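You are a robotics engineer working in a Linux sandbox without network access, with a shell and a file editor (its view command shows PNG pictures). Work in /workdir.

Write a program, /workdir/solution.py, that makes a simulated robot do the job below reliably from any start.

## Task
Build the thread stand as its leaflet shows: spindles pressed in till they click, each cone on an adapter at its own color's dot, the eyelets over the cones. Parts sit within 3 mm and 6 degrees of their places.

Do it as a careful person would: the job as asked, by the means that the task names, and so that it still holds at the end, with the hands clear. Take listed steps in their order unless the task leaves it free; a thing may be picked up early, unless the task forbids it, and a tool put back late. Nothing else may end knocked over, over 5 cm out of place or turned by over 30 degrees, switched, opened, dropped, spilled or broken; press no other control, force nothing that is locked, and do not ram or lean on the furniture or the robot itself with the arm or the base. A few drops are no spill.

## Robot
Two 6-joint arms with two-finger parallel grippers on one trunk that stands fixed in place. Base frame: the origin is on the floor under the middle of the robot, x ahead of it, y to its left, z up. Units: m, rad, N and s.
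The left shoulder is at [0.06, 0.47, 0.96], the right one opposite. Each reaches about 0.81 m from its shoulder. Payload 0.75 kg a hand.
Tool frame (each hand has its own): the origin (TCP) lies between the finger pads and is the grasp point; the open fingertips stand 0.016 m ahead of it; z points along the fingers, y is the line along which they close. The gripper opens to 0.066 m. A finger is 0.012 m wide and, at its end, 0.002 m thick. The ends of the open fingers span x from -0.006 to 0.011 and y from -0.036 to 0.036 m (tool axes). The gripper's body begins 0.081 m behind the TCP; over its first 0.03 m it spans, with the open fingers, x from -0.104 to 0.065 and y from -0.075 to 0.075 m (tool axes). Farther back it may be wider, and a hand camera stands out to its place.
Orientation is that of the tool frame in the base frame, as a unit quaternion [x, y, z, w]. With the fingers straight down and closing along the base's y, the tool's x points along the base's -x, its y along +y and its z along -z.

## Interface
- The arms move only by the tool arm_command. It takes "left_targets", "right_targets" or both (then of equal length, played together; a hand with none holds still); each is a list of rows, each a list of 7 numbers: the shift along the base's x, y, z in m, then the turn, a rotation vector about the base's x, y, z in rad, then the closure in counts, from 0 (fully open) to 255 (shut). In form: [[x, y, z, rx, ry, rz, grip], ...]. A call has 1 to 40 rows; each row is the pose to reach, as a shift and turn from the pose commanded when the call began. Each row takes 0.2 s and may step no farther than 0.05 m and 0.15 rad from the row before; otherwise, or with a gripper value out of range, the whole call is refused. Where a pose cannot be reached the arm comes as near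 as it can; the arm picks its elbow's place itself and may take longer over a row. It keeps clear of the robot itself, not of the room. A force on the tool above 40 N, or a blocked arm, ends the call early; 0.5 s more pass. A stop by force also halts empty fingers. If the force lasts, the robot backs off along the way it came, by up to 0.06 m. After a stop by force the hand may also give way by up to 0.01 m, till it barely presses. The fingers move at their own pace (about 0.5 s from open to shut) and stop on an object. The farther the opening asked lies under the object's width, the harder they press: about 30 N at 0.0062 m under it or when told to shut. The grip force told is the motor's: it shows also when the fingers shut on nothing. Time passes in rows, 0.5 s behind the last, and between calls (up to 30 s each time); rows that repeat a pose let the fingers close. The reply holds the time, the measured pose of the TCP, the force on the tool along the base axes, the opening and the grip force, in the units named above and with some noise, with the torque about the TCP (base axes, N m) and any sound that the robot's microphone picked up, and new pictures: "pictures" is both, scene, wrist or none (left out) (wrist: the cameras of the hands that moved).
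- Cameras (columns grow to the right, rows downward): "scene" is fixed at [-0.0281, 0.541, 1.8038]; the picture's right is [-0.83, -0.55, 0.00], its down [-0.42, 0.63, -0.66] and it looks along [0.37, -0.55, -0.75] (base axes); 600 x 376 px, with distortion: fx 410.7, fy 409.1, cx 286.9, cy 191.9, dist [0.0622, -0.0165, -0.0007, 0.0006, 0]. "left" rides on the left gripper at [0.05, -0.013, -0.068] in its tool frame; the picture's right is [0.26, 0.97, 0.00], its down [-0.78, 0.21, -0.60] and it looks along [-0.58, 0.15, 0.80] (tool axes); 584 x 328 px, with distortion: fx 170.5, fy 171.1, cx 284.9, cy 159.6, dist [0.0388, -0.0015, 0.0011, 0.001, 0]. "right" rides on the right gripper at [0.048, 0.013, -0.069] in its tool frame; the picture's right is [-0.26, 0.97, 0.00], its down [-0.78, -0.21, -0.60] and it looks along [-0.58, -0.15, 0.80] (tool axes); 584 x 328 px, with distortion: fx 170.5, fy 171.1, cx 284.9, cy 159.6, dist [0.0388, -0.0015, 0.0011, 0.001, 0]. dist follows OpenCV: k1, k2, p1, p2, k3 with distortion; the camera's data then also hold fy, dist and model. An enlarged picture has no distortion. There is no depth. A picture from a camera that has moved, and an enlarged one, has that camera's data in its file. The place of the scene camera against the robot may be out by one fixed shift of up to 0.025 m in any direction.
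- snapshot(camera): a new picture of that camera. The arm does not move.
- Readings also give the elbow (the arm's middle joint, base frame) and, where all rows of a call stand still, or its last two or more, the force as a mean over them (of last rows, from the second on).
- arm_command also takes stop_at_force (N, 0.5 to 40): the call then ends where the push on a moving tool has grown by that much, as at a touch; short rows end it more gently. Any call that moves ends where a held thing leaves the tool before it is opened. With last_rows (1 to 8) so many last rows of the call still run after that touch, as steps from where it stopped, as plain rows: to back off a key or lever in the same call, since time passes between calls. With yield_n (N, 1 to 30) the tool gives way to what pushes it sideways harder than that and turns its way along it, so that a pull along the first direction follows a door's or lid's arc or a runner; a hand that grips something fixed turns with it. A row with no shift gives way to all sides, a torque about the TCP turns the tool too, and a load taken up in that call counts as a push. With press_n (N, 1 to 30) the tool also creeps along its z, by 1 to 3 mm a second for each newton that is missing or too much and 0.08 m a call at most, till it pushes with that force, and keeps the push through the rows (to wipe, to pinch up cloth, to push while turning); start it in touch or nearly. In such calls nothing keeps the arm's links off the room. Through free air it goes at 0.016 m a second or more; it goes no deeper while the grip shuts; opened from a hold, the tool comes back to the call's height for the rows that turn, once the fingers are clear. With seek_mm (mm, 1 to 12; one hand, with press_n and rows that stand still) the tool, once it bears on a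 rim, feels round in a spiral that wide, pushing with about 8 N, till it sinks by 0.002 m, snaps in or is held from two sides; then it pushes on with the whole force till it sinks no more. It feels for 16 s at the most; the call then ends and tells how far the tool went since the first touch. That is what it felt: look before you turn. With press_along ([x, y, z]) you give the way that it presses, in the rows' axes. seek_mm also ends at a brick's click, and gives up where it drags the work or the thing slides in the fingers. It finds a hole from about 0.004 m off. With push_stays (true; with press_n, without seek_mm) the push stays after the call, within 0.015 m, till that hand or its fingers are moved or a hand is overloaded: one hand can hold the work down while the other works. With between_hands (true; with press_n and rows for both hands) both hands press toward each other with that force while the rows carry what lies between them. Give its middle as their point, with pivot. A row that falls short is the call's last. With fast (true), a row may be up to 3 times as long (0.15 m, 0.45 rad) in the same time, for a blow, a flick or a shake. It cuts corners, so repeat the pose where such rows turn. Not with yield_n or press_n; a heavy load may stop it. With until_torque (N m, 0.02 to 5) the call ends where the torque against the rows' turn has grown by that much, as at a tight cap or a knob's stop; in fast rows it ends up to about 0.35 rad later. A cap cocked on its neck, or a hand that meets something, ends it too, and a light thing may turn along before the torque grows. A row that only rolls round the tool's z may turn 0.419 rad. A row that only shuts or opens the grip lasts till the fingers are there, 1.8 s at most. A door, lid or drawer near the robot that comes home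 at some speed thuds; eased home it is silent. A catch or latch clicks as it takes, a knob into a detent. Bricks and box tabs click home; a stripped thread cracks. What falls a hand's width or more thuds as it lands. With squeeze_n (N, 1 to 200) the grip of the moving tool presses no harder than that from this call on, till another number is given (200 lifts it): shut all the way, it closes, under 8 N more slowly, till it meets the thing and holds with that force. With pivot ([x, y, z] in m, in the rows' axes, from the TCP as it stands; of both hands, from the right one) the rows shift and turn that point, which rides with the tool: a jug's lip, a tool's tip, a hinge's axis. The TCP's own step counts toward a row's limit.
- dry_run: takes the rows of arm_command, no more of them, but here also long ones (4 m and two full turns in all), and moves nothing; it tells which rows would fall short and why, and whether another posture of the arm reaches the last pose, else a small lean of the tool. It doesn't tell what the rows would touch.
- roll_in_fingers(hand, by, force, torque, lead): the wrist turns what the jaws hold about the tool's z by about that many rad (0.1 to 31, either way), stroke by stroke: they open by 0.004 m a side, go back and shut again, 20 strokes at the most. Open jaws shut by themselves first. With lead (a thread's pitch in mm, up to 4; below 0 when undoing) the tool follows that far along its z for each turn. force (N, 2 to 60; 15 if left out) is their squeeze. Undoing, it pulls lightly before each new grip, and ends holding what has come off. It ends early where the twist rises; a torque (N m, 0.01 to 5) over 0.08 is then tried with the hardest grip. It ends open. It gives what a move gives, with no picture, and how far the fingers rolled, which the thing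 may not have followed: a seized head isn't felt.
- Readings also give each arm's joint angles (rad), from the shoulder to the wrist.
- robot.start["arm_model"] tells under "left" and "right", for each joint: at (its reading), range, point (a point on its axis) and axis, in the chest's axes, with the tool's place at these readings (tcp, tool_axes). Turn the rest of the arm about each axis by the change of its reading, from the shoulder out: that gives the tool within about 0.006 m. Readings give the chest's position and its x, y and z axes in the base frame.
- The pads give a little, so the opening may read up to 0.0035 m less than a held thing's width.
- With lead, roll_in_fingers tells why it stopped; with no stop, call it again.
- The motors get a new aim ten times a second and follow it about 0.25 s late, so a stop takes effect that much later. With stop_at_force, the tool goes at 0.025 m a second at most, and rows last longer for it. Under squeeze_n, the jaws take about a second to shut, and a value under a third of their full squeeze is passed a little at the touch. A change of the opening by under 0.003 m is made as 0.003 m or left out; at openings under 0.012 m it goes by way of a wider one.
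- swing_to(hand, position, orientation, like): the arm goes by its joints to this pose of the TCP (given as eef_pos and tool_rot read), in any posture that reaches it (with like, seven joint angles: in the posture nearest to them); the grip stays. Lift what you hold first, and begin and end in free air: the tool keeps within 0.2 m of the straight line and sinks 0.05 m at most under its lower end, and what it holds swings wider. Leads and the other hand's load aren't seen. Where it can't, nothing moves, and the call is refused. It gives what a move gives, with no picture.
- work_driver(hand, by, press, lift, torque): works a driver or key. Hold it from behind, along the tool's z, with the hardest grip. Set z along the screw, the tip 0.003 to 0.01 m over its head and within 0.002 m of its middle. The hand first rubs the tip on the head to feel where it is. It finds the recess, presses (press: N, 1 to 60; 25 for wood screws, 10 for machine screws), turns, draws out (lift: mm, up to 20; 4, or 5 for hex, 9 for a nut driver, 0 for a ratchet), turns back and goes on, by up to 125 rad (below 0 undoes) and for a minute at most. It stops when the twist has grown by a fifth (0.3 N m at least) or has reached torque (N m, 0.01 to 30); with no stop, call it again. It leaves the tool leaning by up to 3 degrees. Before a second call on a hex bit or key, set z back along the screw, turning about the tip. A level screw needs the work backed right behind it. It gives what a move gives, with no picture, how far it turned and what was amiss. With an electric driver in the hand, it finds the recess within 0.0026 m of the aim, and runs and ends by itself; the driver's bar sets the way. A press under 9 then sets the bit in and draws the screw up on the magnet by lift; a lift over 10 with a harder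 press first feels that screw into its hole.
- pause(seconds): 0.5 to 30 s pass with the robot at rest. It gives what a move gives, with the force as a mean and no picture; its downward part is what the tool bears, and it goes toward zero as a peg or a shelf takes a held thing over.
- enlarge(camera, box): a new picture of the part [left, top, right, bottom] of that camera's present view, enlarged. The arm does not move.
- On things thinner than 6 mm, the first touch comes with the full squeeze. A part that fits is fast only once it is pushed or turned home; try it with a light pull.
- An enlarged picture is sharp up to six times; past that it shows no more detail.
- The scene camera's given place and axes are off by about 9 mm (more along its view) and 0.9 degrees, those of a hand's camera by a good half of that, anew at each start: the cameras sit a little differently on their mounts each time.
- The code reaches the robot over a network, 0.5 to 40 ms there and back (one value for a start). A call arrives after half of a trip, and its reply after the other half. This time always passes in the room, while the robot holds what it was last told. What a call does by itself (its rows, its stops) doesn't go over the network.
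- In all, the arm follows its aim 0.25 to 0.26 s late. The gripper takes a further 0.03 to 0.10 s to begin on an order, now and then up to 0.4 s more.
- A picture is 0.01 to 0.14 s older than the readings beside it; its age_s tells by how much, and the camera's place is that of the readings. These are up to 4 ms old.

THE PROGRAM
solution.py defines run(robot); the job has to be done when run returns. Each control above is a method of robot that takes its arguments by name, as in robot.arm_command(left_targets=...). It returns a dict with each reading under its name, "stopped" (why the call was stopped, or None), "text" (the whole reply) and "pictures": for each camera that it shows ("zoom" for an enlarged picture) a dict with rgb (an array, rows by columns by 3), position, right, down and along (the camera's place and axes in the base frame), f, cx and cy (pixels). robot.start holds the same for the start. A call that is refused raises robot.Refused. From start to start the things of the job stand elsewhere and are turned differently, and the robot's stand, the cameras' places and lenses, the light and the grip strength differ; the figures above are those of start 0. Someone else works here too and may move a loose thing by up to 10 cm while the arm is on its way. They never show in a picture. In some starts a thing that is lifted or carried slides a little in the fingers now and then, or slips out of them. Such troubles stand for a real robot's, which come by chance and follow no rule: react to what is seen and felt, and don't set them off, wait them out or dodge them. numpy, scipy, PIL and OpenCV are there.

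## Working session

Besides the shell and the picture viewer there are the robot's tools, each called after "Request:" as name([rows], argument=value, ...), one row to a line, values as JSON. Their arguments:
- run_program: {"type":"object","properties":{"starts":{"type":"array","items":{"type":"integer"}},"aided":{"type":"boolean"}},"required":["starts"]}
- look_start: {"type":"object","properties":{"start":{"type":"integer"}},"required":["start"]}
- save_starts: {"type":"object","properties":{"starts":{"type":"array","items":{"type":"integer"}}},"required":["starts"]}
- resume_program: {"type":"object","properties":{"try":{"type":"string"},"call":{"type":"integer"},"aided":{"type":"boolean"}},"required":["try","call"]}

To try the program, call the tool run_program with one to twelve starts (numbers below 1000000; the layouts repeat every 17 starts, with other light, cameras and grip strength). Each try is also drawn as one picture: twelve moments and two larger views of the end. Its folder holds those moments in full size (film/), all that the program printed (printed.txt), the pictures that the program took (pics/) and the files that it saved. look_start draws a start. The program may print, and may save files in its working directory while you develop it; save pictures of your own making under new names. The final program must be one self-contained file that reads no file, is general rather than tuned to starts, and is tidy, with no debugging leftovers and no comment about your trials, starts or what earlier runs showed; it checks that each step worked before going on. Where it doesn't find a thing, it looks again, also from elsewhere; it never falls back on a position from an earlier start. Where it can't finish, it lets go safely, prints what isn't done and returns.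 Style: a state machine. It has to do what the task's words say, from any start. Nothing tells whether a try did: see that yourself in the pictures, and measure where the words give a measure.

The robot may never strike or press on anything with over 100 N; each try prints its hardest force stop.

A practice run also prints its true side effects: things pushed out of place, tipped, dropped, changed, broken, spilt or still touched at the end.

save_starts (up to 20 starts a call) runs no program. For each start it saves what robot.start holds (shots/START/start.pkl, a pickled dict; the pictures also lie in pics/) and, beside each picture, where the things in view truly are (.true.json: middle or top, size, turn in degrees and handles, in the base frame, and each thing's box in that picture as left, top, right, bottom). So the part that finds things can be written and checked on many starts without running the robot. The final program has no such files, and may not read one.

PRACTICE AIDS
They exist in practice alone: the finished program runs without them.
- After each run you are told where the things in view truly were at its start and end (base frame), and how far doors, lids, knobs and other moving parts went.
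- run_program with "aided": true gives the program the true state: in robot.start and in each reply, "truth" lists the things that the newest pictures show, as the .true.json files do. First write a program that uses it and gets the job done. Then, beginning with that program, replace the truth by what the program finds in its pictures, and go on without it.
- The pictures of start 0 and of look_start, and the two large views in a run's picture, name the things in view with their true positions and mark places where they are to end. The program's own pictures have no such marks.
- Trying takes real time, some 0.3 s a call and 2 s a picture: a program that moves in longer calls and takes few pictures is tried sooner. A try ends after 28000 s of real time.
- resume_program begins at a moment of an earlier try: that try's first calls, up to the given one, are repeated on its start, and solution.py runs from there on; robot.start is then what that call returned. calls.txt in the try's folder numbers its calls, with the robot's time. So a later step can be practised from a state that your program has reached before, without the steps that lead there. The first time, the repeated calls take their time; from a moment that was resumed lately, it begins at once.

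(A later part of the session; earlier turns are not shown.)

```bash
cd /workdir/dev; cat arm.py bench.py
```

```text
from belief import *

# ---------------------------------------------------------------- arms

STIFFNESS = np.array([110, 250, 235, 50, 80, 12])
# How far each joint gives to gravity for each metre that upper arm, forearm and hand reach out from it.
DROOP = np.array([(0, 52, 0, 0, 0, 0), (0, 37, 29, 0, 0, 0), (0, 11, 17, 43, 27, 0)]) * 1e-3
# How far each joint trails its aim when it bears no load.
FRICTION = np.array([5.2, 1.7, 2.6, 2.4, 0.8, 3.9]) * 1e-3
OFFSET_DOUBT = np.array([1.3, 1.1, 1.6, 2.8, 2.2, 3.3]) * DEG
OFFSET_DRIFT = np.array([0.15, 0.2, 0.25, 0.5, 0.5, 0.5]) * DEG
AIM_DOUBT = 0.004
# How far each joint is drawn back before a stroke, so that it has got going when it arrives.
RUN_UP = np.array([8, 10, 12, 15, 15, 15]) * 1e-3
JOINT_SIGNS = {"left": np.array([-1, 1, 1, -1, 1, -1]), "right": np.ones(6)}
COUNTS_PER_M, SHUT, EMPTY = 3876, 255, 0.4 * MM


class Arm(Frame):
    """The true tool frame of one arm: its joint readings, corrected by learnt offsets."""

    def __init__(self, belief, robot, side):
        self.robot, self.side, self.offset = robot, side, np.zeros(6)
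        self.read(robot.start)
        reach = jacobian(side, self.joints, self.reading[:3, 3])[:3] / (9 * MM)
        super().__init__(belief, np.eye(4), np.linalg.inv(np.diag(OFFSET_DOUBT ** -2) + reach.T @ reach))
        self.stickiness, self.servo_doubt = np.ones(6), np.tile(np.diag([AIM_DOUBT, 0.3]) ** 2, (6, 1, 1))
        self.aim, self.trim, self.strokes = self.aim_for(self.posture), np.zeros(6), 0
        self.closure, self.load, self.grip, self.clicked = 0, None, None, False
        self.camera = Camera(belief, robot, side, self)

    def read(self, reply):
        """The joint angles are told more coarsely than the tool's position, so they only give its turn."""
        turned = tool_at(self.side, np.delete(reply[self.side + "_joint angles"], 2) * JOINT_SIGNS[self.side])
        self.reading = pose(turned[:3, :3], reply[self.side + "_eef_pos"])
        self.joints, self.width = joints_for(self.side, self.reading), reply[self.side + "_grip_width"]
        self.camera_error = None

    def creep_to(self, told):
        """Follow the tool by the pose that comes with a picture, which is off by a small shift at each posture."""
        if self.camera_error is None:
            self.camera_error = told[:3, 3] - self.reading[:3, 3]
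        self.joints = joints_for(self.side, shift(*-self.camera_error) @ told)

    def nudge(self, d):
        self.offset = self.offset + d

    @property
    def posture(self):
        return self.joints + self.offset

    @property
    def pose(self):
        return tool_at(self.side, self.posture)

    def slope(self, point):
        J = np.zeros((6, len(self.belief.cov)))
        J[:, self.index] = jacobian(self.side, self.posture, point)
        return J

    def body(self, q=None):
        """The (shape, pose) pairs of hand and arm, as they are or at a posture."""
        points, _, tool = chain(self.side, self.posture if q is None else q)
        links = [(LINK, along(points[k + 1] - points[k], points[k])) for k in (1, 2)]
        return [(fingers(self.width), tool), (PALM[self.side], tool)] + links

    def slip_doubt(self, times=1):
        """Covariance of how the load may slide and swing between the pads in one carry, or so many times as far."""
        slide, squeeze = 2 * MM * times, min(times, 2)
        return spread((slide, 0.6 * MM * squeeze, slide), np.array([1.5 * squeeze, 4 * times, 1.5 * squeeze]) * DEG,
                      pivot=-self.load.local[:3, 3])

    def aim_for(self, q, heading=0):
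        """What to ask of the soft joints so that they come to the true posture q, turning the way of `heading`."""
        points, axes, tool = chain(self.side, q)
        links = np.diff(np.r_[points[1:4], [tool[:3, 3]]], axis=0)
        droop = (DROOP * (np.cross(links, EZ) @ axes.T)).sum(0)
        return q - self.offset + droop + heading * self.stickiness * (FRICTION + np.abs(droop) / 2)

    def learn_servo(self, q, heading):
        """Correct each joint's aim and friction by how far it stopped short of q."""
        trail = (self.aim_for(q, heading) - self.aim_for(q)) / self.stickiness
        H = np.c_[np.abs(heading), trail]
        link = np.einsum("jab,jb->ja", self.servo_doubt, H)
        gain = link / ((link * H).sum(1, keepdims=True) + 0.0012 ** 2)
        self.servo_doubt -= gain[:, :, None] * link[:, None, :]
        shortfall = (q - self.posture).clip(-0.015, 0.015)
        self.aim = self.aim - gain[:, 0] * shortfall
        self.stickiness = (self.stickiness + gain[:, 1] * shortfall).clip(0.4, 2.5)

    def command(self, aims):
        """Play the aims with the present closure; tells whether they ran to their end."""
        before, start = self.joints, tool_at(self.side, self.aim)
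        rows = [[*map(float, gap(tool_at(self.side, q), start)), self.closure] for q in aims]
        reply = self.robot.arm_command(**{self.side + "_targets": rows}, pictures="none")
        self.aim = aims[-1]
        self.read(reply)
        self.clicked |= any(line.startswith("heard") and ("snap" in line or "click" in line)
                            for line in reply["text"].splitlines())
        travelled = np.abs(self.joints - before).sum() + 0.02
        self.loosen(np.diag(OFFSET_DRIFT ** 2) * travelled / 2)
        self.servo_doubt += np.diag([0.003, 0.05]) ** 2 * min(travelled, 1)
        if self.load:
            self.load.loosen(self.slip_doubt() * min(travelled, 1))
        if reply["stopped"]:
            self.aim = self.aim_for(self.posture)
            self.servo_doubt[:, 0, 0] += AIM_DOUBT ** 2
        return not reply["stopped"]

    def send(self, aims):
        aims = spaced(self.side, [self.aim, *aims], 0.045, 0.14)
        return all(self.command(aims[k:k + 40]) for k in range(0, len(aims), 40))

    def leading(self, postures):
        """The aims that take the joints through closely spaced postures, and the way each joint last turns."""
        aims, last, heading = [], self.posture, np.zeros(6)
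        for q in postures:
            moves = np.abs(q - last) > 0.001
            heading, last = np.where(moves, np.sign(q - last), heading), np.where(moves, q, last)
            aims.append(self.aim_for(q, heading))
        return aims, heading

    def follow(self, postures, free=True):
        """Go through the postures and rest at the last; `free` says that nothing is touched there."""
        aims, heading = self.leading(postures)
        arrived = self.send(aims + 2 * aims[-1:] + [self.aim_for(postures[-1])])
        if free and arrived:
            self.learn_servo(postures[-1], heading)
        return arrived

    def glide(self, T, step=0.012, free=True):
        """Take the true tool to T in a straight line."""
        return self.follow(line_of_postures(self.side, self.pose, T, step), free)

    def travel(self, way):
        self.trim, self.strokes = np.zeros(6), 0
        return self.follow(spaced(self.side, way, 0.03, 0.1))

    def come_down(self, T):
        """Come straight down to T. Such strokes repeat closely, so each one trims the aim of the next."""
        postures = line_of_postures(self.side, shift(z=0.009) @ T, T, 0.002)
        top, end = postures[0], postures[-1]
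        heading = np.where(end - top < -0.0004, -1, 1)
        drawn = [self.aim_for(top, -heading)] + 2 * [self.aim_for(top - heading * RUN_UP, -heading)]
        stroke = [self.aim_for(q, heading) for q in (top, *postures, end, end)]
        arrived = self.send(np.array(drawn + stroke) + self.trim)
        self.strokes += 1
        self.trim = self.trim + (0.35 + 0.55 / self.strokes ** 2) * (end - self.posture).clip(-0.02, 0.02)
        return arrived

    def sink(self, depth):
        """Carry the last stroke on, with no joint turning back."""
        step = joints_for(self.side, shift(z=-depth) @ self.pose) - self.posture
        return self.send(self.aim + np.outer((1 / 3, 2 / 3, 1, 1), step))

    def push(self, q, point, force):
        """Aim so far past the posture q that a point of the hand bears on what it touches with just this force."""
        J = jacobian(self.side, q, point)
        heading = np.sign(np.linalg.solve(J, np.r_[force, 0, 0, 0]))
        return self.send(np.linspace(self.aim, self.aim_for(q, heading) + force @ J[:3] / STIFFNESS, 4)[[1, 2, 3, 3]])

    def relax(self):
        """Stop bearing on anything."""
        return self.send([self.aim_for(self.posture)])

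    def open_to(self, width):
        self.closure = int(np.clip((OPEN - width) * COUNTS_PER_M, 0, SHUT))
        self.command(2 * [self.aim])


def spaced(side, postures, shift_step, turn_step):
    """The postures after the first, with as many between them as keep the tool's steps within bounds."""
    out = []
    for a, b in zip(postures, postures[1:]):
        for n in range(1, 200):
            qs = np.linspace(a, b, n + 1)
            tools = [tool_at(side, q) for q in qs]
            steps = np.array([gap(T, S) for T, S in zip(tools[1:], tools)]).reshape(-1, 2, 3)
            if (np.linalg.norm(steps, axis=2) < (shift_step, turn_step)).all():
                break
        out += list(qs[1:])
    return out


def line_of_postures(side, start, end, step):
    d = gap(end, start)
    n = int(max(np.linalg.norm(d[:3]), np.linalg.norm(d[3:]) * 0.2) / step) + 1
    return joints_for(side, np.array([moved(start, d * k / n) for k in range(1, n + 1)]))
from arm import *
from kinds import *
from itertools import permutations

# ---------------------------------------------------------------- keeping track of the table

SURE = 0.55
# The table's far left corner is for the chest of drawers: it is neither searched nor entered.
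CORNER = Shape(grain=40.0).box(300, 500, 0, 250), shift(0.79, 0.63, TABLE)
SUPPORTS = {"base": PLATE_TOP, "rack": RACK_TOP}
HANDLED = (SPINDLE, ADAPTER, CONE, MAST, BAR)
RACKED = {"mast": [RACK_SLOT], "spindle": RACK_HOLES}


class Bench:
    """The robot's arms and cameras, and all that they have found on the table."""

    def __init__(self, robot):
        self.belief, self.things = Belief(), []
        self.arms = [Arm(self.belief, robot, side) for side in ("left", "right")]
        self.overview = Camera(self.belief, robot, "scene")
        self.front, self.back, self.wall = 0.2, 0.9, -0.8

    def other(self, arm):
        return self.arms[arm is self.arms[0]]

    def all(self, name):
        return [thing for thing in self.things if thing.kind.name == name and thing.present]

    def one(self, name):
        return next(iter(self.all(name)), None)

    def loose(self, name):
        return [thing for thing in self.all(name) if not thing.parent]

    def mislaid(self):
        """The kinds of the things that are no longer where they were."""
        return [kind for kind in KINDS.values() if any(thing.kind is kind and thing.misses for thing in self.things)]

    def complete(self):
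        """Whether all that is to be handled, and all that is tall enough to be in the way, has been found."""
        return all(len(self.all(kind.name)) == kind.count for kind in KINDS.values()
                   if kind.shape in HANDLED or kind.shape.bounds[1][2] > 0.1)

    def obstacles(self, *but):
        """The solids to keep clear of, those that may have gone included."""
        return [thing.solid for thing in self.things if thing not in but] + [CORNER]

    def solids(self, *but):
        return [thing.solid for thing in self.things if thing.present and thing not in but] + [CORNER]

    def blockers(self, camera, *but):
        """What may hide things from a camera; of its own arm, only the fingers are in front of it."""
        parts = [arm.body()[:1 if arm is camera.arm else None] for arm in self.arms]
        return self.solids(*but) + sum(parts, [])

    def calibrate_hand(self, arm):
        """Learn where the hand's camera sits from how it sees the open fingers."""
        tips = Thing(self.belief, Kind("fingers", fingers(arm.width), "black", least_cover=0.2), np.eye(4),
                     spread(0, 0), arm)
        ends = tips.corners[tips.kind.shape.vertices[:, 2] > 0]
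        near = np.r_[ends, ends - arm.pose[:3, 2] * 0.025]
        return all([arm.camera.measure(arm.camera.take(points), tips, []) for points in (None, near)])

    def panorama(self):
        """One sharp picture of the whole table from the fixed camera."""
        camera = self.overview
        whole = camera.shoot()
        self.find_table(camera.develop(whole))
        ends = np.linspace(self.wall, 0.42, 7)
        tiles = [camera.shoot(box_corners((self.front, a, TABLE), (self.front + 0.33, b, TABLE + 0.05)))
                 for a, b in zip(ends, ends[1:])]
        region = box_corners((self.front - 0.03, self.wall, TABLE), (self.back, 0.42, TABLE + 0.25))
        return camera.develop(mosaic(whole, tiles, region))

    def find_table(self, picture):
        """Where the table's front edge and the wall at its right end are."""
        picture.pose = self.overview.pose
        mask = cv2.morphologyEx((picture.likeness("table") > 0.5).astype(np.uint8), cv2.MORPH_OPEN, np.ones((3, 3)))
        x, y, _ = picture.on_level(np.c_[columns, rows], TABLE).T
        near = (x > 0.15) & (x < 1.0) & (y > -0.95) & (y < 0.4)
        if near.sum() > 200:
            self.front, self.back = np.percentile(x[near], (0.7, 99))
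            self.wall = np.percentile(y[near & (x < 0.65)], 0.5)

    def in_view(self, camera, picture, thing):
        """The share of a thing that the picture should show, unless it is too small there to tell."""
        shape, T = thing.solid
        if shape.ball[1] * picture.f[0] < 12 * np.linalg.norm(thing.middle - picture.eye):
            return 0.0
        return len(core_in_view(picture, shape, T, self.blockers(camera, thing))) / len(shape.core)

    def measure(self, camera, picture, thing):
        found = camera.measure(picture, thing, self.blockers(camera, thing))
        if found:
            thing.quality, thing.misses = max(thing.quality, found.share * found.cover), 0
        return found

    def track(self, camera, picture, thing, doubts, slides=()):
        """Measure a thing, and again allowing for each doubt or slide; such a fit counts if it is clearly better."""
        before, outcomes, still = self.belief.saved(), [], np.zeros(6)
        cases = [(still, 0), *((slide, doubts[0]) for slide in slides), *((still, doubt) for doubt in doubts)]
        for k, (step, doubt) in enumerate(cases):
            self.belief.restore(before)
            thing.nudge(step)
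            thing.loosen(doubt)
            found = self.measure(camera, picture, thing)
            if found:
                outcomes.append((merit(found) * found.share / (1.25 if k else 1), k, found, self.belief.saved()))
            if found and found.share > (0.88 if len(slides) else 0.7):
                break
        _, _, found, after = max(outcomes, default=(0, 0, None, self.belief.saved()))
        self.belief.restore(after)
        picture.pose = camera.pose
        return found

    def review(self, camera, picture, things):
        """Measure those that the picture should show, and count a miss for a loose one that is plainly not there."""
        shown = {thing: self.in_view(camera, picture, thing) for thing in things}
        due = sorted((thing for thing in things if shown[thing] > 0.35),
                     key=lambda thing: -thing.quality * thing.kind.shape.ball[1])
        before, outcomes = self.belief.saved(), []
        # The first one measured sets the view for the others; where many of them then fail, another goes first.
        for first in range(3):
            self.belief.restore(before)
            failed = [thing for thing in due[first:] + due[:first] if not self.measure(camera, picture, thing)]
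            outcomes.append((sum(thing.quality for thing in failed), first, failed, self.belief.saved()))
            if len(due) < first + 3 or sum(thing.quality > SURE for thing in failed) < 2:
                break
        _, _, failed, after = min(outcomes)
        self.belief.restore(after)
        picture.pose = camera.pose
        for thing in failed:
            if shown[thing] > 0.7 and not thing.parent:
                self.miss(thing)

    def miss(self, thing):
        thing.quality, thing.misses = 0.0, thing.misses + 1
        if thing.misses > 3 and thing.kind.name != "base":
            self.things.remove(thing)

    def study(self, camera, picture):
        self.review(camera, picture, self.things)
        self.look_for(camera, picture, KINDS.values())

    def look_for(self, camera, picture, kinds):
        """Look in a picture for those things of these kinds that are not known surely."""
        for kind in kinds:
            if kind.name in RACKED:
                self.look_in_rack(camera, picture, kind)
            if sum(thing.quality > SURE or bool(thing.parent) for thing in self.all(kind.name)) < kind.count:
                self.look_on_table(camera, picture, kind)

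    def enter(self, camera, picture, kind, seen, level):
        """Add a thing that has just been sighted; where that makes one too many, the least sure one gives way."""
        thing = Thing(self.belief, kind, kind.settled(seen, level), kind.doubt(seen, 0.04))
        found = camera.measure(picture, thing, self.blockers(camera), seen)
        if found:
            thing.quality = found.share * found.cover
            self.things.append(thing)
            alike = [other for other in self.things if other.kind is kind]
            if len(alike) > kind.count:
                unsure = [other for other in alike if other.misses or not other.parent]
                self.replace(min(unsure, key=lambda other: other.quality), thing)

    def replace(self, old, new):
        self.things.remove(old)
        for thing in self.things:
            if thing.parent is old:
                thing.parent = new

    def look_in_rack(self, camera, picture, kind):
        for rack in self.all("rack"):
            doubt = spread((2 * MM, 4 * MM, 0), (0.7 * DEG, 0.7 * DEG, 2 * DEG), rack.pose[:3, :3])
            for T in (rack.pose @ twin @ shift(*place) for twin in rack.kind.twins for place in RACKED[kind.name]):
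                blockers = self.blockers(camera)
                if self.has_room(picture, kind, T, blockers, rack):
                    found = fit(picture, kind.shape, kind.paint, T, doubt, blockers, 1)
                    if kind.matches(found) and self.has_room(picture, kind, found.pose, blockers, rack):
                        self.enter(camera, picture, kind, found.pose, T[2, 3])

    def look_on_table(self, camera, picture, kind):
        """Explain the patches of a kind's colour that no known thing accounts for, the largest first."""
        known, spent = self.accounted_for(camera, picture, kind), ~picture.over(self.front, self.back, self.wall)
        for _ in range(2 * kind.count + 2):
            blob = self.largest_blob(picture, kind, ~(known | spent))
            if blob is None:
                return
            found, level = self.explain(camera, picture, kind, blob, known)
            if found:
                self.enter(camera, picture, kind, found.pose, level)
                known |= grown(picture.silhouette(kind.shape, found.pose), 2)
            else:
                spent |= blob

    def dot_colours(self, camera, picture):
        """The colours of the base's dots in the order of its holes, or None unless the picture leaves no doubt."""
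        base = self.one("base")
        dots = apply(base.pose, DOTS)
        pixels = picture.project(dots)
        shown = picture.inside(pixels, 3) & ~hidden_by(self.blockers(camera, base), picture.eye, dots)
        likeness = np.array([sample(picture.likeness(colour), pixels) for colour in COLOURS]) * shown
        order = max(permutations(range(4)), key=lambda order: likeness[order, range(4)].sum())
        return [COLOURS[k] for k in order] if (likeness[order, range(4)] > 0.15).sum() >= 3 else None

    def accounted_for(self, camera, picture, kind):
        """The pixels of known things, but for those on a flat top that look more like a thing of this kind."""
        known = np.zeros((picture.height, picture.width), bool)
        for thing in (thing for thing in self.things if thing.present):
            own = picture.silhouette(*thing.solid)
            if thing.kind.name in SUPPORTS and kind.shape in HANDLED:
                own &= picture.likeness(kind.paint) < np.maximum(picture.likeness(thing.kind.paint), 0.5)
            known |= grown(own, int(thing.kind.roughness * picture.f[0] / np.linalg.norm(thing.middle - picture.eye)))
        for solid in self.blockers(camera, *self.things):
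            known |= picture.silhouette(*solid)
        return grown(known, 2)

    def largest_blob(self, picture, kind, free):
        """The largest patch of the kind's colour that could be a good part of such a thing."""
        seeds = ((picture.likeness(kind.paint) > 0.5) & free).astype(np.uint8)
        _, labels, stats, middles = cv2.connectedComponentsWithStats(seeds)
        for k in 1 + np.argsort(-stats[1:, cv2.CC_STAT_AREA])[:12]:
            x, y, _ = picture.on_level(middles[k], TABLE + kind.shape.ball[0][2])[0]
            whole = picture.silhouette(kind.shape, shift(x, y) @ kind.rests[0]).sum()
            if stats[k, cv2.CC_STAT_AREA] > max(0.12 * whole, 25):
                return labels == k
        return None

    def levels(self, picture, kind, blob):
        """The heights of the tops on which a patch of the picture may lie."""
        middle, levels = np.argwhere(blob).mean(0)[::-1], [TABLE]
        for name, top in SUPPORTS.items():
            for support in self.all(name) if kind.shape in HANDLED else []:
                point = picture.on_level(middle, TABLE + top + 0.012) - EZ * 0.014
                levels += [TABLE + top] if support.kind.shape.distance(apply(inv(support.pose), point)) < 0.01 else []
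        return levels

    def explain(self, camera, picture, kind, blob, known):
        """The best fit of a resting thing of this kind to a patch of its colour, if any will do, and its level."""
        blockers, fits = self.blockers(camera), [(0, 0, None, TABLE)]
        for level in self.levels(picture, kind, blob):
            for T in self.guesses(picture, kind, blob, known, level):
                if (not self.has_room(picture, kind, T, blockers)
                        or spill(picture, kind, T, known) > kind.most_spill + 0.25):
                    continue
                sideways = 0.002 + 0.06 * kind.shape.ball[1] + 2 * kind.roughness
                doubt = kind.doubt(T, sideways) + camera.level_doubt(T[:3, 3])
                found = fit(picture, kind.shape, kind.paint, T, doubt, blockers, 2)
                beside = spill(picture, kind, found.pose, known) / kind.most_spill
                if kind.matches(found) and beside < 1 and self.has_room(picture, kind, found.pose, blockers):
                    usual = np.allclose(T[2], kind.rests[0][2])
                    fits.append((merit(found) * (1 - 0.4 * beside) * (4 + usual), len(fits), found, level))
        return max(fits)[2:]

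    def guesses(self, picture, kind, blob, known, level):
        """The few resting poses in which the thing accounts for most of its colour."""
        likeness, beyond = picture.likeness(kind.paint), ~picture.over(self.front, self.back, self.wall)
        hope = likeness * np.where(beyond, 1 - 0.7 * likeness.mean(where=beyond) if beyond.any() else 1, 1)
        hope = cv2.GaussianBlur(np.where(known, 0.4, hope).astype(np.float32), (0, 0), 1.5)
        hope[[0, -1]] = hope[:, [0, -1]] = 0.3
        tilts = kind.tilts + kind.leanings
        poses = np.array([T for tilt in tilts for T in placings(picture, kind, tilt, level, blob, hope)])
        masks = (picture.silhouette(kind.shape, T) for T in poses)
        gains = [(hope[mask] - 0.4).sum() * (blob[mask].sum() > 0.08 * mask.sum()) for mask in masks]
        gains = gains * (poses[:, 0, 3] > self.front)
        places = np.c_[poses[:, :2, 3] / kind.shape.ball[1], 2 * poses[:, :3, 2], poses[:, :2, 1] * (not kind.round)]
        chosen = distinct(np.arange(len(poses)), places, gains, 0.5, min(3 * len(tilts), 8))
        guesses = [poses[k] for k in chosen if gains[k] > max(0.6 * gains.max(), 0)]
        if kind.symmetry == 1 and kind.most_yaw == np.pi:
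            middles = [apply(T, kind.shape.core.mean(0)) for T in guesses]
            guesses += [flat(2 * x, 2 * y, 0, np.pi) @ T for T, (x, y, _) in zip(guesses, middles)]
        return guesses

    def has_room(self, picture, kind, T, blockers, *but):
        """Whether most of such a thing would be in plain view, and not inside another one."""
        core = apply(T, kind.shape.core)
        skins = {other.shape: 2 * other.roughness for other in KINDS.values()}
        return (len(core_in_view(picture, kind.shape, T, blockers)) > 0.5 * len(core)
                and all((shape.distance(apply(inv(S), core)) < skins.get(shape, 0) - 0.8 * MM).mean() < 0.2
                        for shape, S in self.solids(*but)))


def placings(picture, kind, tilt, level, blob, hope):
    """Poses at rest with that tilt which put the thing onto the blob, and most of it onto hopeful pixels."""
    rng, rest = np.random.default_rng(0), shift(z=level - TABLE) @ kind.resting(tilt)
    turns, radius = bool(tilt % 180) or not kind.round, kind.shape.ball[1]
    core, n = apply(rest, kind.shape.core[::2]), 4000 if turns else 400
    rays, yaws = picture.rays(rng.choice(np.argwhere(blob)[:, ::-1], n)), rng.uniform(-1, 1, n) * kind.most_yaw * turns
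    pinned = np.einsum("nij,nj->ni", turn(0, 1, yaws), rng.choice(core, n))
    offsets = picture.eye + rays * ((pinned[:, 2] - picture.eye[2]) / rays[:, 2])[:, None] - pinned
    tries = np.c_[offsets[:, :2], yaws]
    for stray in (0.12, 0.05, 0):
        points = core @ turn(0, 1, -tries[:, 2]) + tries[:, None] * (1, 1, 0)
        places = np.c_[tries[:, :2] / radius, np.cos(tries[:, 2]), np.sin(tries[:, 2])]
        best = distinct(tries, places, sample(hope, picture.project(points)).mean(1), 0.2, 16)
        jitter = rng.normal(size=(40, 1, 3)) * (radius, radius, turns) * stray
        tries = np.r_[best, (best + jitter).reshape(-1, 3)]
    return [flat(x, y, 0, yaw) @ rest for x, y, yaw in best]


def spill(picture, kind, T, known):
    """How much that looks like the thing lies round it; a true sighting stands out from its surroundings."""
    own = picture.silhouette(kind.shape, T)
    ring = grown(own, 6) & ~grown(own, 2)
    alike = np.where(known | (kind.shape is not MAST), picture.likeness(kind.paint), picture.likeness(kind.sheen))
    return alike[ring].sum() / max(ring.sum(), 1)
```

```bash
cd /workdir; ls runs/036_start306/pics | grep png | sed -n 1,110p | tr '\n' ' '; cat mont.py; cat dev/harness.py; cat dev/lg.py
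```

```text
000_left.png 000_right.png 000_scene.png 001_left.png 002_zoom.png 005_right.png 006_zoom.png 008_scene.png 009_zoom.png 010_zoom.png 011_zoom.png 012_zoom.png 013_zoom.png 014_zoom.png 018_zoom.png 021_zoom.png 026_zoom.png 029_zoom.png 031_zoom.png 037_right.png 039_zoom.png 044_zoom.png 049_zoom.png 050_zoom.png 053_zoom.png 055_zoom.png 056_scene.png 057_zoom.png 058_zoom.png 059_zoom.png 060_zoom.png 061_zoom.png 062_zoom.png 066_zoom.png 068_zoom.png 073_zoom.png 076_zoom.png 078_zoom.png 085_right.png 087_zoom.png 094_zoom.png 097_zoom.png 098_right.png 099_zoom.png 100_zoom.png 102_zoom.png 104_zoom.png 107_zoom.png 112_scene.png 113_zoom.png 114_zoom.png 115_zoom.png 116_zoom.png 117_zoom.png 118_zoom.png 119_zoom.png 120_right.png 124_zoom.png 125_right.png 126_right.png 127_zoom.png 128_zoom.png 130_scene.png 131_zoom.png 132_zoom.png 133_zoom.png 134_zoom.png 135_zoom.png 136_zoom.png 140_zoom.png 141_right.png 146_right.png 152_left.png 154_zoom.png 159_zoom.png 162_zoom.png 166_right.png 168_zoom.png 175_zoom.png 178_zoom.png 179_right.png 180_zoom.png 181_zoom.png 183_zoom.png 185_zoom.png 187_zoom.png 189_zoom.png 193_zoom.png 195_zoom.png 201_zoom.png 205_left.png 208_zoom.png 213_zoom.png 215_zoom.png 219_right.png 221_zoom.png 227_zoom.png 230_zoom.png 231_right.png 232_zoom.png 233_zoom.png 235_zoom.png 237_zoom.png 239_zoom.png 241_zoom.png 243_zoom.png 246_zoom.png 248_zoom.png 254_zoom.png 257_right.png import cv2,numpy as np,sys,glob,os
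def montage(files,out,cols=3,scale=1.0):
    ims=[cv2.imread(f) for f in files]
    H=max(i.shape[0] for i in ims);W=max(i.shape[1] for i in ims)
    c=[]
    for f,i in zip(files,ims):
        b=np.zeros((H,W,3),np.uint8); b[:i.shape[0],:i.shape[1]]=i
        cv2.putText(b,os.path.basename(f)[:-4],(4,14),0,.5,(0,255,255),1); c.append(b)
    while len(c)%cols:c.append(np.zeros((H,W,3),np.uint8))
    m=np.vstack([np.hstack(c[k:k+cols]) for k in range(0,len(c),cols)])
    if scale!=1:m=cv2.resize(m,None,fx=scale,fy=scale,interpolation=cv2.INTER_AREA)
    cv2.imwrite(out,m)
if __name__=='__main__':
    montage(sys.argv[3:],'/workdir/v/a.png',int(sys.argv[1]),float(sys.argv[2]))
"""dev only: logging, state pickles, overlays"""
import os; os.environ['OMP_NUM_THREADS']=os.environ['OPENBLAS_NUM_THREADS']='1'
import resource,sys,time,pickle,glob,re,traceback
import job,shapes,kinds,belief,arm as armmod,bench as benchmod,plan
from job import *
from dbg import draw,label,mmdeg,sheet
cv2.setNumThreads(1)
np.set_printoptions(precision=2,suppress=True,linewidth=200)
def angle(a,b): return np.arccos(np.clip(unit(a)@unit(b),-1,1))
SH={k:v for k,v in vars(shapes).items() if isinstance(v,Shape)}
LOG=None
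def log(*a):
    if LOG: print(*a,file=LOG,flush=True)
class Rec:
    def __init__(s,r,n=0): s.r=r; s.start=r.start; s.n=n; s.truth=[]; s.Refused=getattr(r,'Refused',Exception); s.last=None; s.moves=[]
    def __getattr__(s,name):
        f=getattr(s.r,name)
        def call(**k):
            s.n+=1; r=f(**k); s.last=r
            if r.get('truth'): s.truth=r['truth']
            if name=='arm_command':
                side='left' if 'left_targets' in k else 'right'; rows=k[side+'_targets']
                s.moves.append((s.n,side,np.array(rows),r[side+'_joint angles'],r[side+'_eef_pos'],r[side+'_tool_rot'],r['stopped'],'press_n' in k,r['t'])); pickle.dump((s.moves,{a:b for a,b in s.start.items() if a!='pictures'}),open('moves.pkl','wb'))
                ex={a:b for a,b in k.items() if a not in('left_targets','right_targets','pictures')}
                snd=[l for l in r['text'].split('\n') if not re.match(r'((t|left_\w+( \w+)?|right_\w+( \w+)?|chest \w+|truth|stops so far):|\w+ joints allow|stopped in row)',l) and l.strip()]
                log(f"#{s.n} {side[0]} {len(rows)} rows g{rows[-1][6]} {ex or ''} F{np.array(r[side+'_force'])} w{r[side+'_grip_width']*1e3:.1f} {r['stopped'] or ''} {' | '.join(snd)[:500]}")
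            return r
        return call
class Pk(pickle.Pickler):
    def persistent_id(s,o):
        if isinstance(o,Rec): return 'robot'
        if o is CORNER[0]: return 'corner:'
        if isinstance(o,Shape): return 'shape:'+next((k for k,v in SH.items() if v is o),'THIMBLE')
        if isinstance(o,Kind): return 'kind:'+o.name
class Un(pickle.Unpickler):
    def persistent_load(s,p):
        if p=='robot': return s.robot
        a,b=p.split(':'); return CORNER[0] if a=='corner' else SH[b] if a=='shape' else KINDS.get(b)
def load(fn,robot=None):
    u=Un(open(fn,'rb')); u.robot=robot; return u.load()
def save(b,fn): Pk(open(fn,'wb')).dump(b)
def desc(g):
    pt=apply(g.pose,(PAD_MIDDLE,0,.006))
    return f"h{pt[2]*1e3:.0f} w{g.width*1e3:.0f}/{g.opening*1e3:.0f} l{np.sign(-g.pose[2,0]+1e-9)*angle(g.pose[:3,2],-EZ)/DEG:.0f} c{g.cost:.1f}"
REC=None; PIC={}
def flush():
    if PIC.get('im') is not None: cv2.imwrite(f"ov/{PIC['n']:03d}.jpg",label(PIC['im'],f"{PIC['n']} "+' '.join(PIC['txt'])),[1,88])
    PIC.clear()
def install():
    M0=Camera.measure; G0=Arm.glide; T0=Arm.travel
    def measure(s,picture,thing,blockers,seen=None):
        T=inv(s.pose)@thing.pose; f=M0(s,picture,thing,blockers,seen)
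        if PIC.get('p') is not picture: flush(); PIC.update(p=picture,n=REC.n,im=None,txt=[])
        d=gap(inv(s.pose)@thing.pose,T); picture.pose=s.pose
        PIC['im']=draw(picture,[thing.solid],blockers=blockers,im=PIC['im'],col=(255,0,255) if f else (0,0,255)); PIC['txt'].append(thing.kind.name[:4]+(f'{f.share:.2f}' if f else 'X'))
        log(f"   #{REC.n} {s.name} {'new ' if seen is not None else ''}{thing.kind.name} "+(f"sh{f.share:.2f} cov{f.cover:.2f} sup{f.support:.0f} d{mmdeg(d)}" if f else 'FAILED'))
        return f
    def glide(s,T,*a,**k):
        r=G0(s,T,*a,**k); log(f'      glide miss {mmdeg(gap(s.pose,T))}'); return r
    def travel(s,way):
        r=T0(s,way); log(f'      travel {len(way)-1} legs miss {mmdeg(gap(s.pose,tool_at(s.side,way[-1])))} q{s.joints} off{s.offset/DEG} st{s.stickiness}'); return r
    S0=Builder.sight; P0=Arm.push; H0=Builder.take_hold
    def sight(s,camera):
        r=S0(s,camera); log(f'      sight {camera.name} h{s.height/MM:.1f} miss{apply(inv(s.target)@s.part.pose,EZ*-PEG*s.step.clicks)[:2]/MM} tilt{mmdeg(gap(s.part.pose,s.target@s.twist))[3:]} sd{s.height_doubt/MM:.2f}'); return r
    def push(s,q,point,force):
        z=s.pose[2,3]; r=P0(s,q,point,force); log(f'      push {-force[2]} sank {(z-s.pose[2,3])/MM:.1f} click {s.clicked}'); return r
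    def take_hold(s,arm,g):
        log(f'      GRIP {arm.side} {desc(g)} at {s.part.middle} tilt {angle(s.part.pose[:3,2],EZ)/DEG:.0f}'); return H0(s,arm,g)
    Builder.sight=sight; Arm.push=push; Builder.take_hold=take_hold
    def say(*a):
        print(f'#{REC.n}',*a); log('!!',*a)
        if sys.exc_info()[0] not in (None,Setback): traceback.print_exc(file=sys.stdout)
    job.print=say
    C0=Arm.come_down; K0=Arm.sink
    def come_down(s,T):
        r=C0(s,T); log(f'      stroke miss {mmdeg(gap(s.pose,T))} trim {s.trim*1e3}'); return r
    def sink(s,d):
        T=s.pose; r=K0(s,d); log(f'      sink {d/MM:.0f} moved {mmdeg(gap(s.pose,T))}'); return r
    Arm.come_down=come_down; Arm.sink=sink
    Camera.measure=measure; Arm.glide=glide; Arm.travel=travel
def run(robot,resume=None,until=lambda b:False,tweak=None):
    global LOG,REC
    LOG=open('log.txt','w'); os.makedirs('ov',exist_ok=True); os.makedirs('st',exist_ok=True); install()
    REC=Rec(robot,resume[1] if resume else 0); t0=time.time()
    b=load(sorted(glob.glob(f'/workdir/runs/{resume[0]}/st/{resume[1]:04d}_*'))[0],REC) if resume else Builder(REC)
    if tweak: tweak(b)
    try:
        while b.state is not State.END and not until(b):
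            k=sum(1 for s in b.steps if s.part)
            log(f"== call {REC.n} {b.state.name} {b.step.name if b.step else ''} done {k} wall {time.time()-t0:.0f} cpu {time.process_time():.0f}")
            save(b,f'st/{REC.n:04d}_{b.state.name}.pkl'); b.advance()
    except Exception: traceback.print_exc(file=sys.stdout)
    flush(); save(b,f'st/{REC.n:04d}_zend.pkl'); pickle.dump(REC.truth,open('truth.pkl','wb'))
    print(f'done {sum(1 for s in b.steps if s.part)} calls {REC.n} wall {time.time()-t0:.0f} cpu {time.process_time():.0f} rss {resource.getrusage(0).ru_maxrss//1024}')
"""lg.py RUN [from to]: condensed log"""
import sys,glob,re
def cond(run,lo=0,hi=10**9):
    out=[];n=0
    for l in open(run+'/log.txt'):
        l=l.rstrip()
        m=re.match(r'== call (\d+) (\w+) (.*) done',l)
        if m:
            n=int(m[1])
            if lo<=n<=hi and m[2]!='NEXT_STEP': out.append(('\n' if m[2] in('PICK','RECOVER','SURVEY') else ' | ')+(f'{n} {m[2][:5]} {m[3]}' if m[2]=='PICK' else f'{n} {m[2][:5]}'))
            continue
        if not lo<=n<=hi: continue
        if m:=re.match(r' +GRIP (\w)\w+ (.*) at .* tilt (\d+)',l): out.append(f' {m[1].upper()}:{m[2]} t{m[3]}')
        elif m:=re.match(r' +sight (\w)\w+ h(\S+) miss\[(.*)\] tilt',l): out.append(f' {"s" if m[1]=="s" else ""}{m[2]}/{sum(float(x)**2 for x in m[3].split())**.5:.1f}')
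        elif m:=re.match(r' +push (\S+) sank (\S+) click (\w)',l): out.append(f' P{float(m[1]):.0f}:{m[2]}{"*" if m[3]=="T" else ""}')
        elif m:=re.match(r' +#\d+ (\w)\w+ (new )?(.*) FAILED',l): out.append(f' x{m[1]}{m[3][:4]}')
        elif l.startswith('!!'): out.append(' '+l)
        elif m:=re.match(r'#(\d+) \w \d+ rows g(\d+).*w(\S+) (.*)',l):
            if m[4].strip(): out.append(f' <{m[1]} {m[4].strip()[:70]}>')
            if ' 2 rows g255' in l: out.append(f' w{m[3]}')
    return ''.join(out)
if __name__=='__main__':
    for run in sorted(glob.glob(f'/workdir/runs/{sys.argv[1]}*')): print(run,cond(run,*map(int,sys.argv[2:])))
```

```bash
cd /workdir; P=runs/036_start306/pics; python mont.py 4 0.6 $P/094_zoom.png $P/097_zoom.png $P/098_right.png $P/099_zoom.png $P/100_zoom.png $P/102_zoom.png $P/104_zoom.png $P/107_zoom.png $P/112_scene.png $P/114_zoom.png $P/115_zoom.png $P/120_right.png; cat dev/sol_dev.py
```

```text
import sys; sys.path.insert(0,'/workdir/dev')
import harness
def run(robot):
    harness.run(robot)
```

View /workdir/v/a.png

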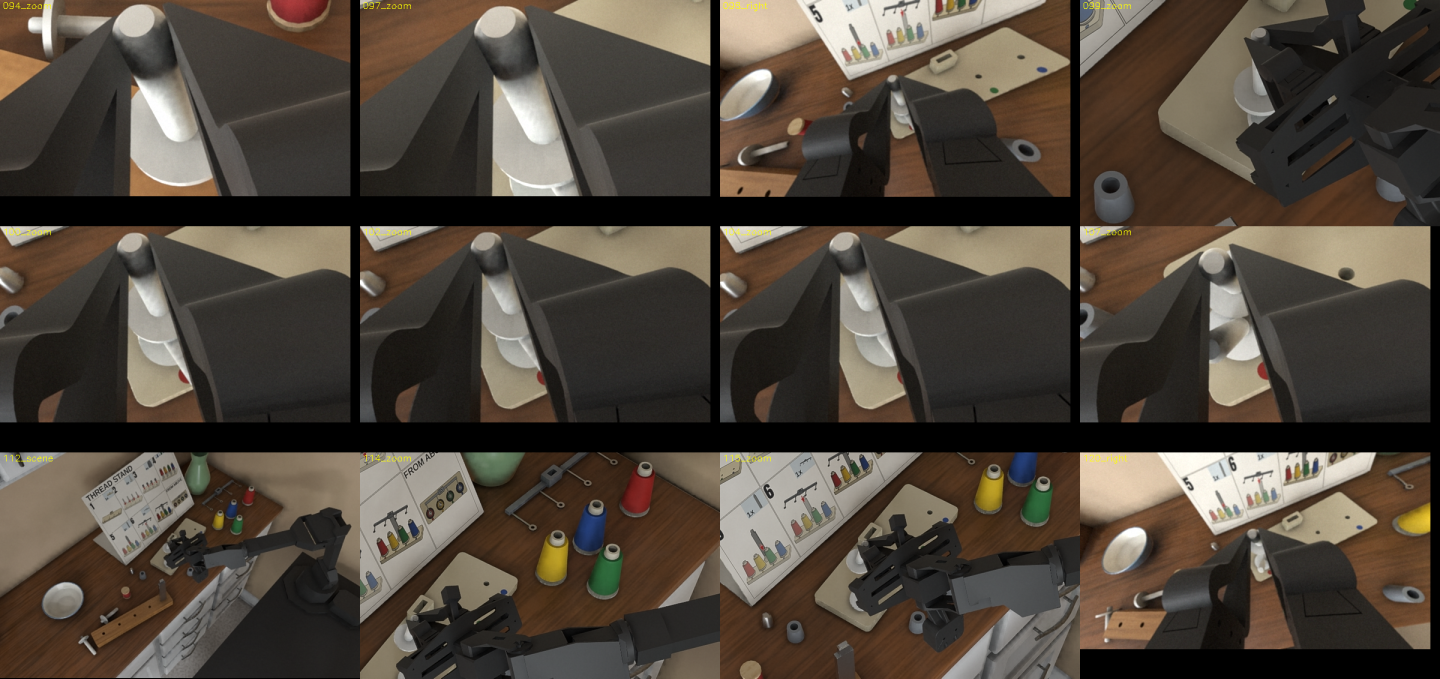

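```bash
cd /workdir; P=runs/036_start306/pics; python mont.py 4 0.6 $P/039_zoom.png $P/044_zoom.png $P/049_zoom.png $P/050_zoom.png $P/053_zoom.png $P/055_zoom.png $P/056_scene.png $P/060_zoom.png $P/066_zoom.png $P/068_zoom.png $P/073_zoom.png $P/078_zoom.png $P/125_right.png $P/134_zoom.png $P/141_right.png $P/146_right.png
```

```text
(no output)
```

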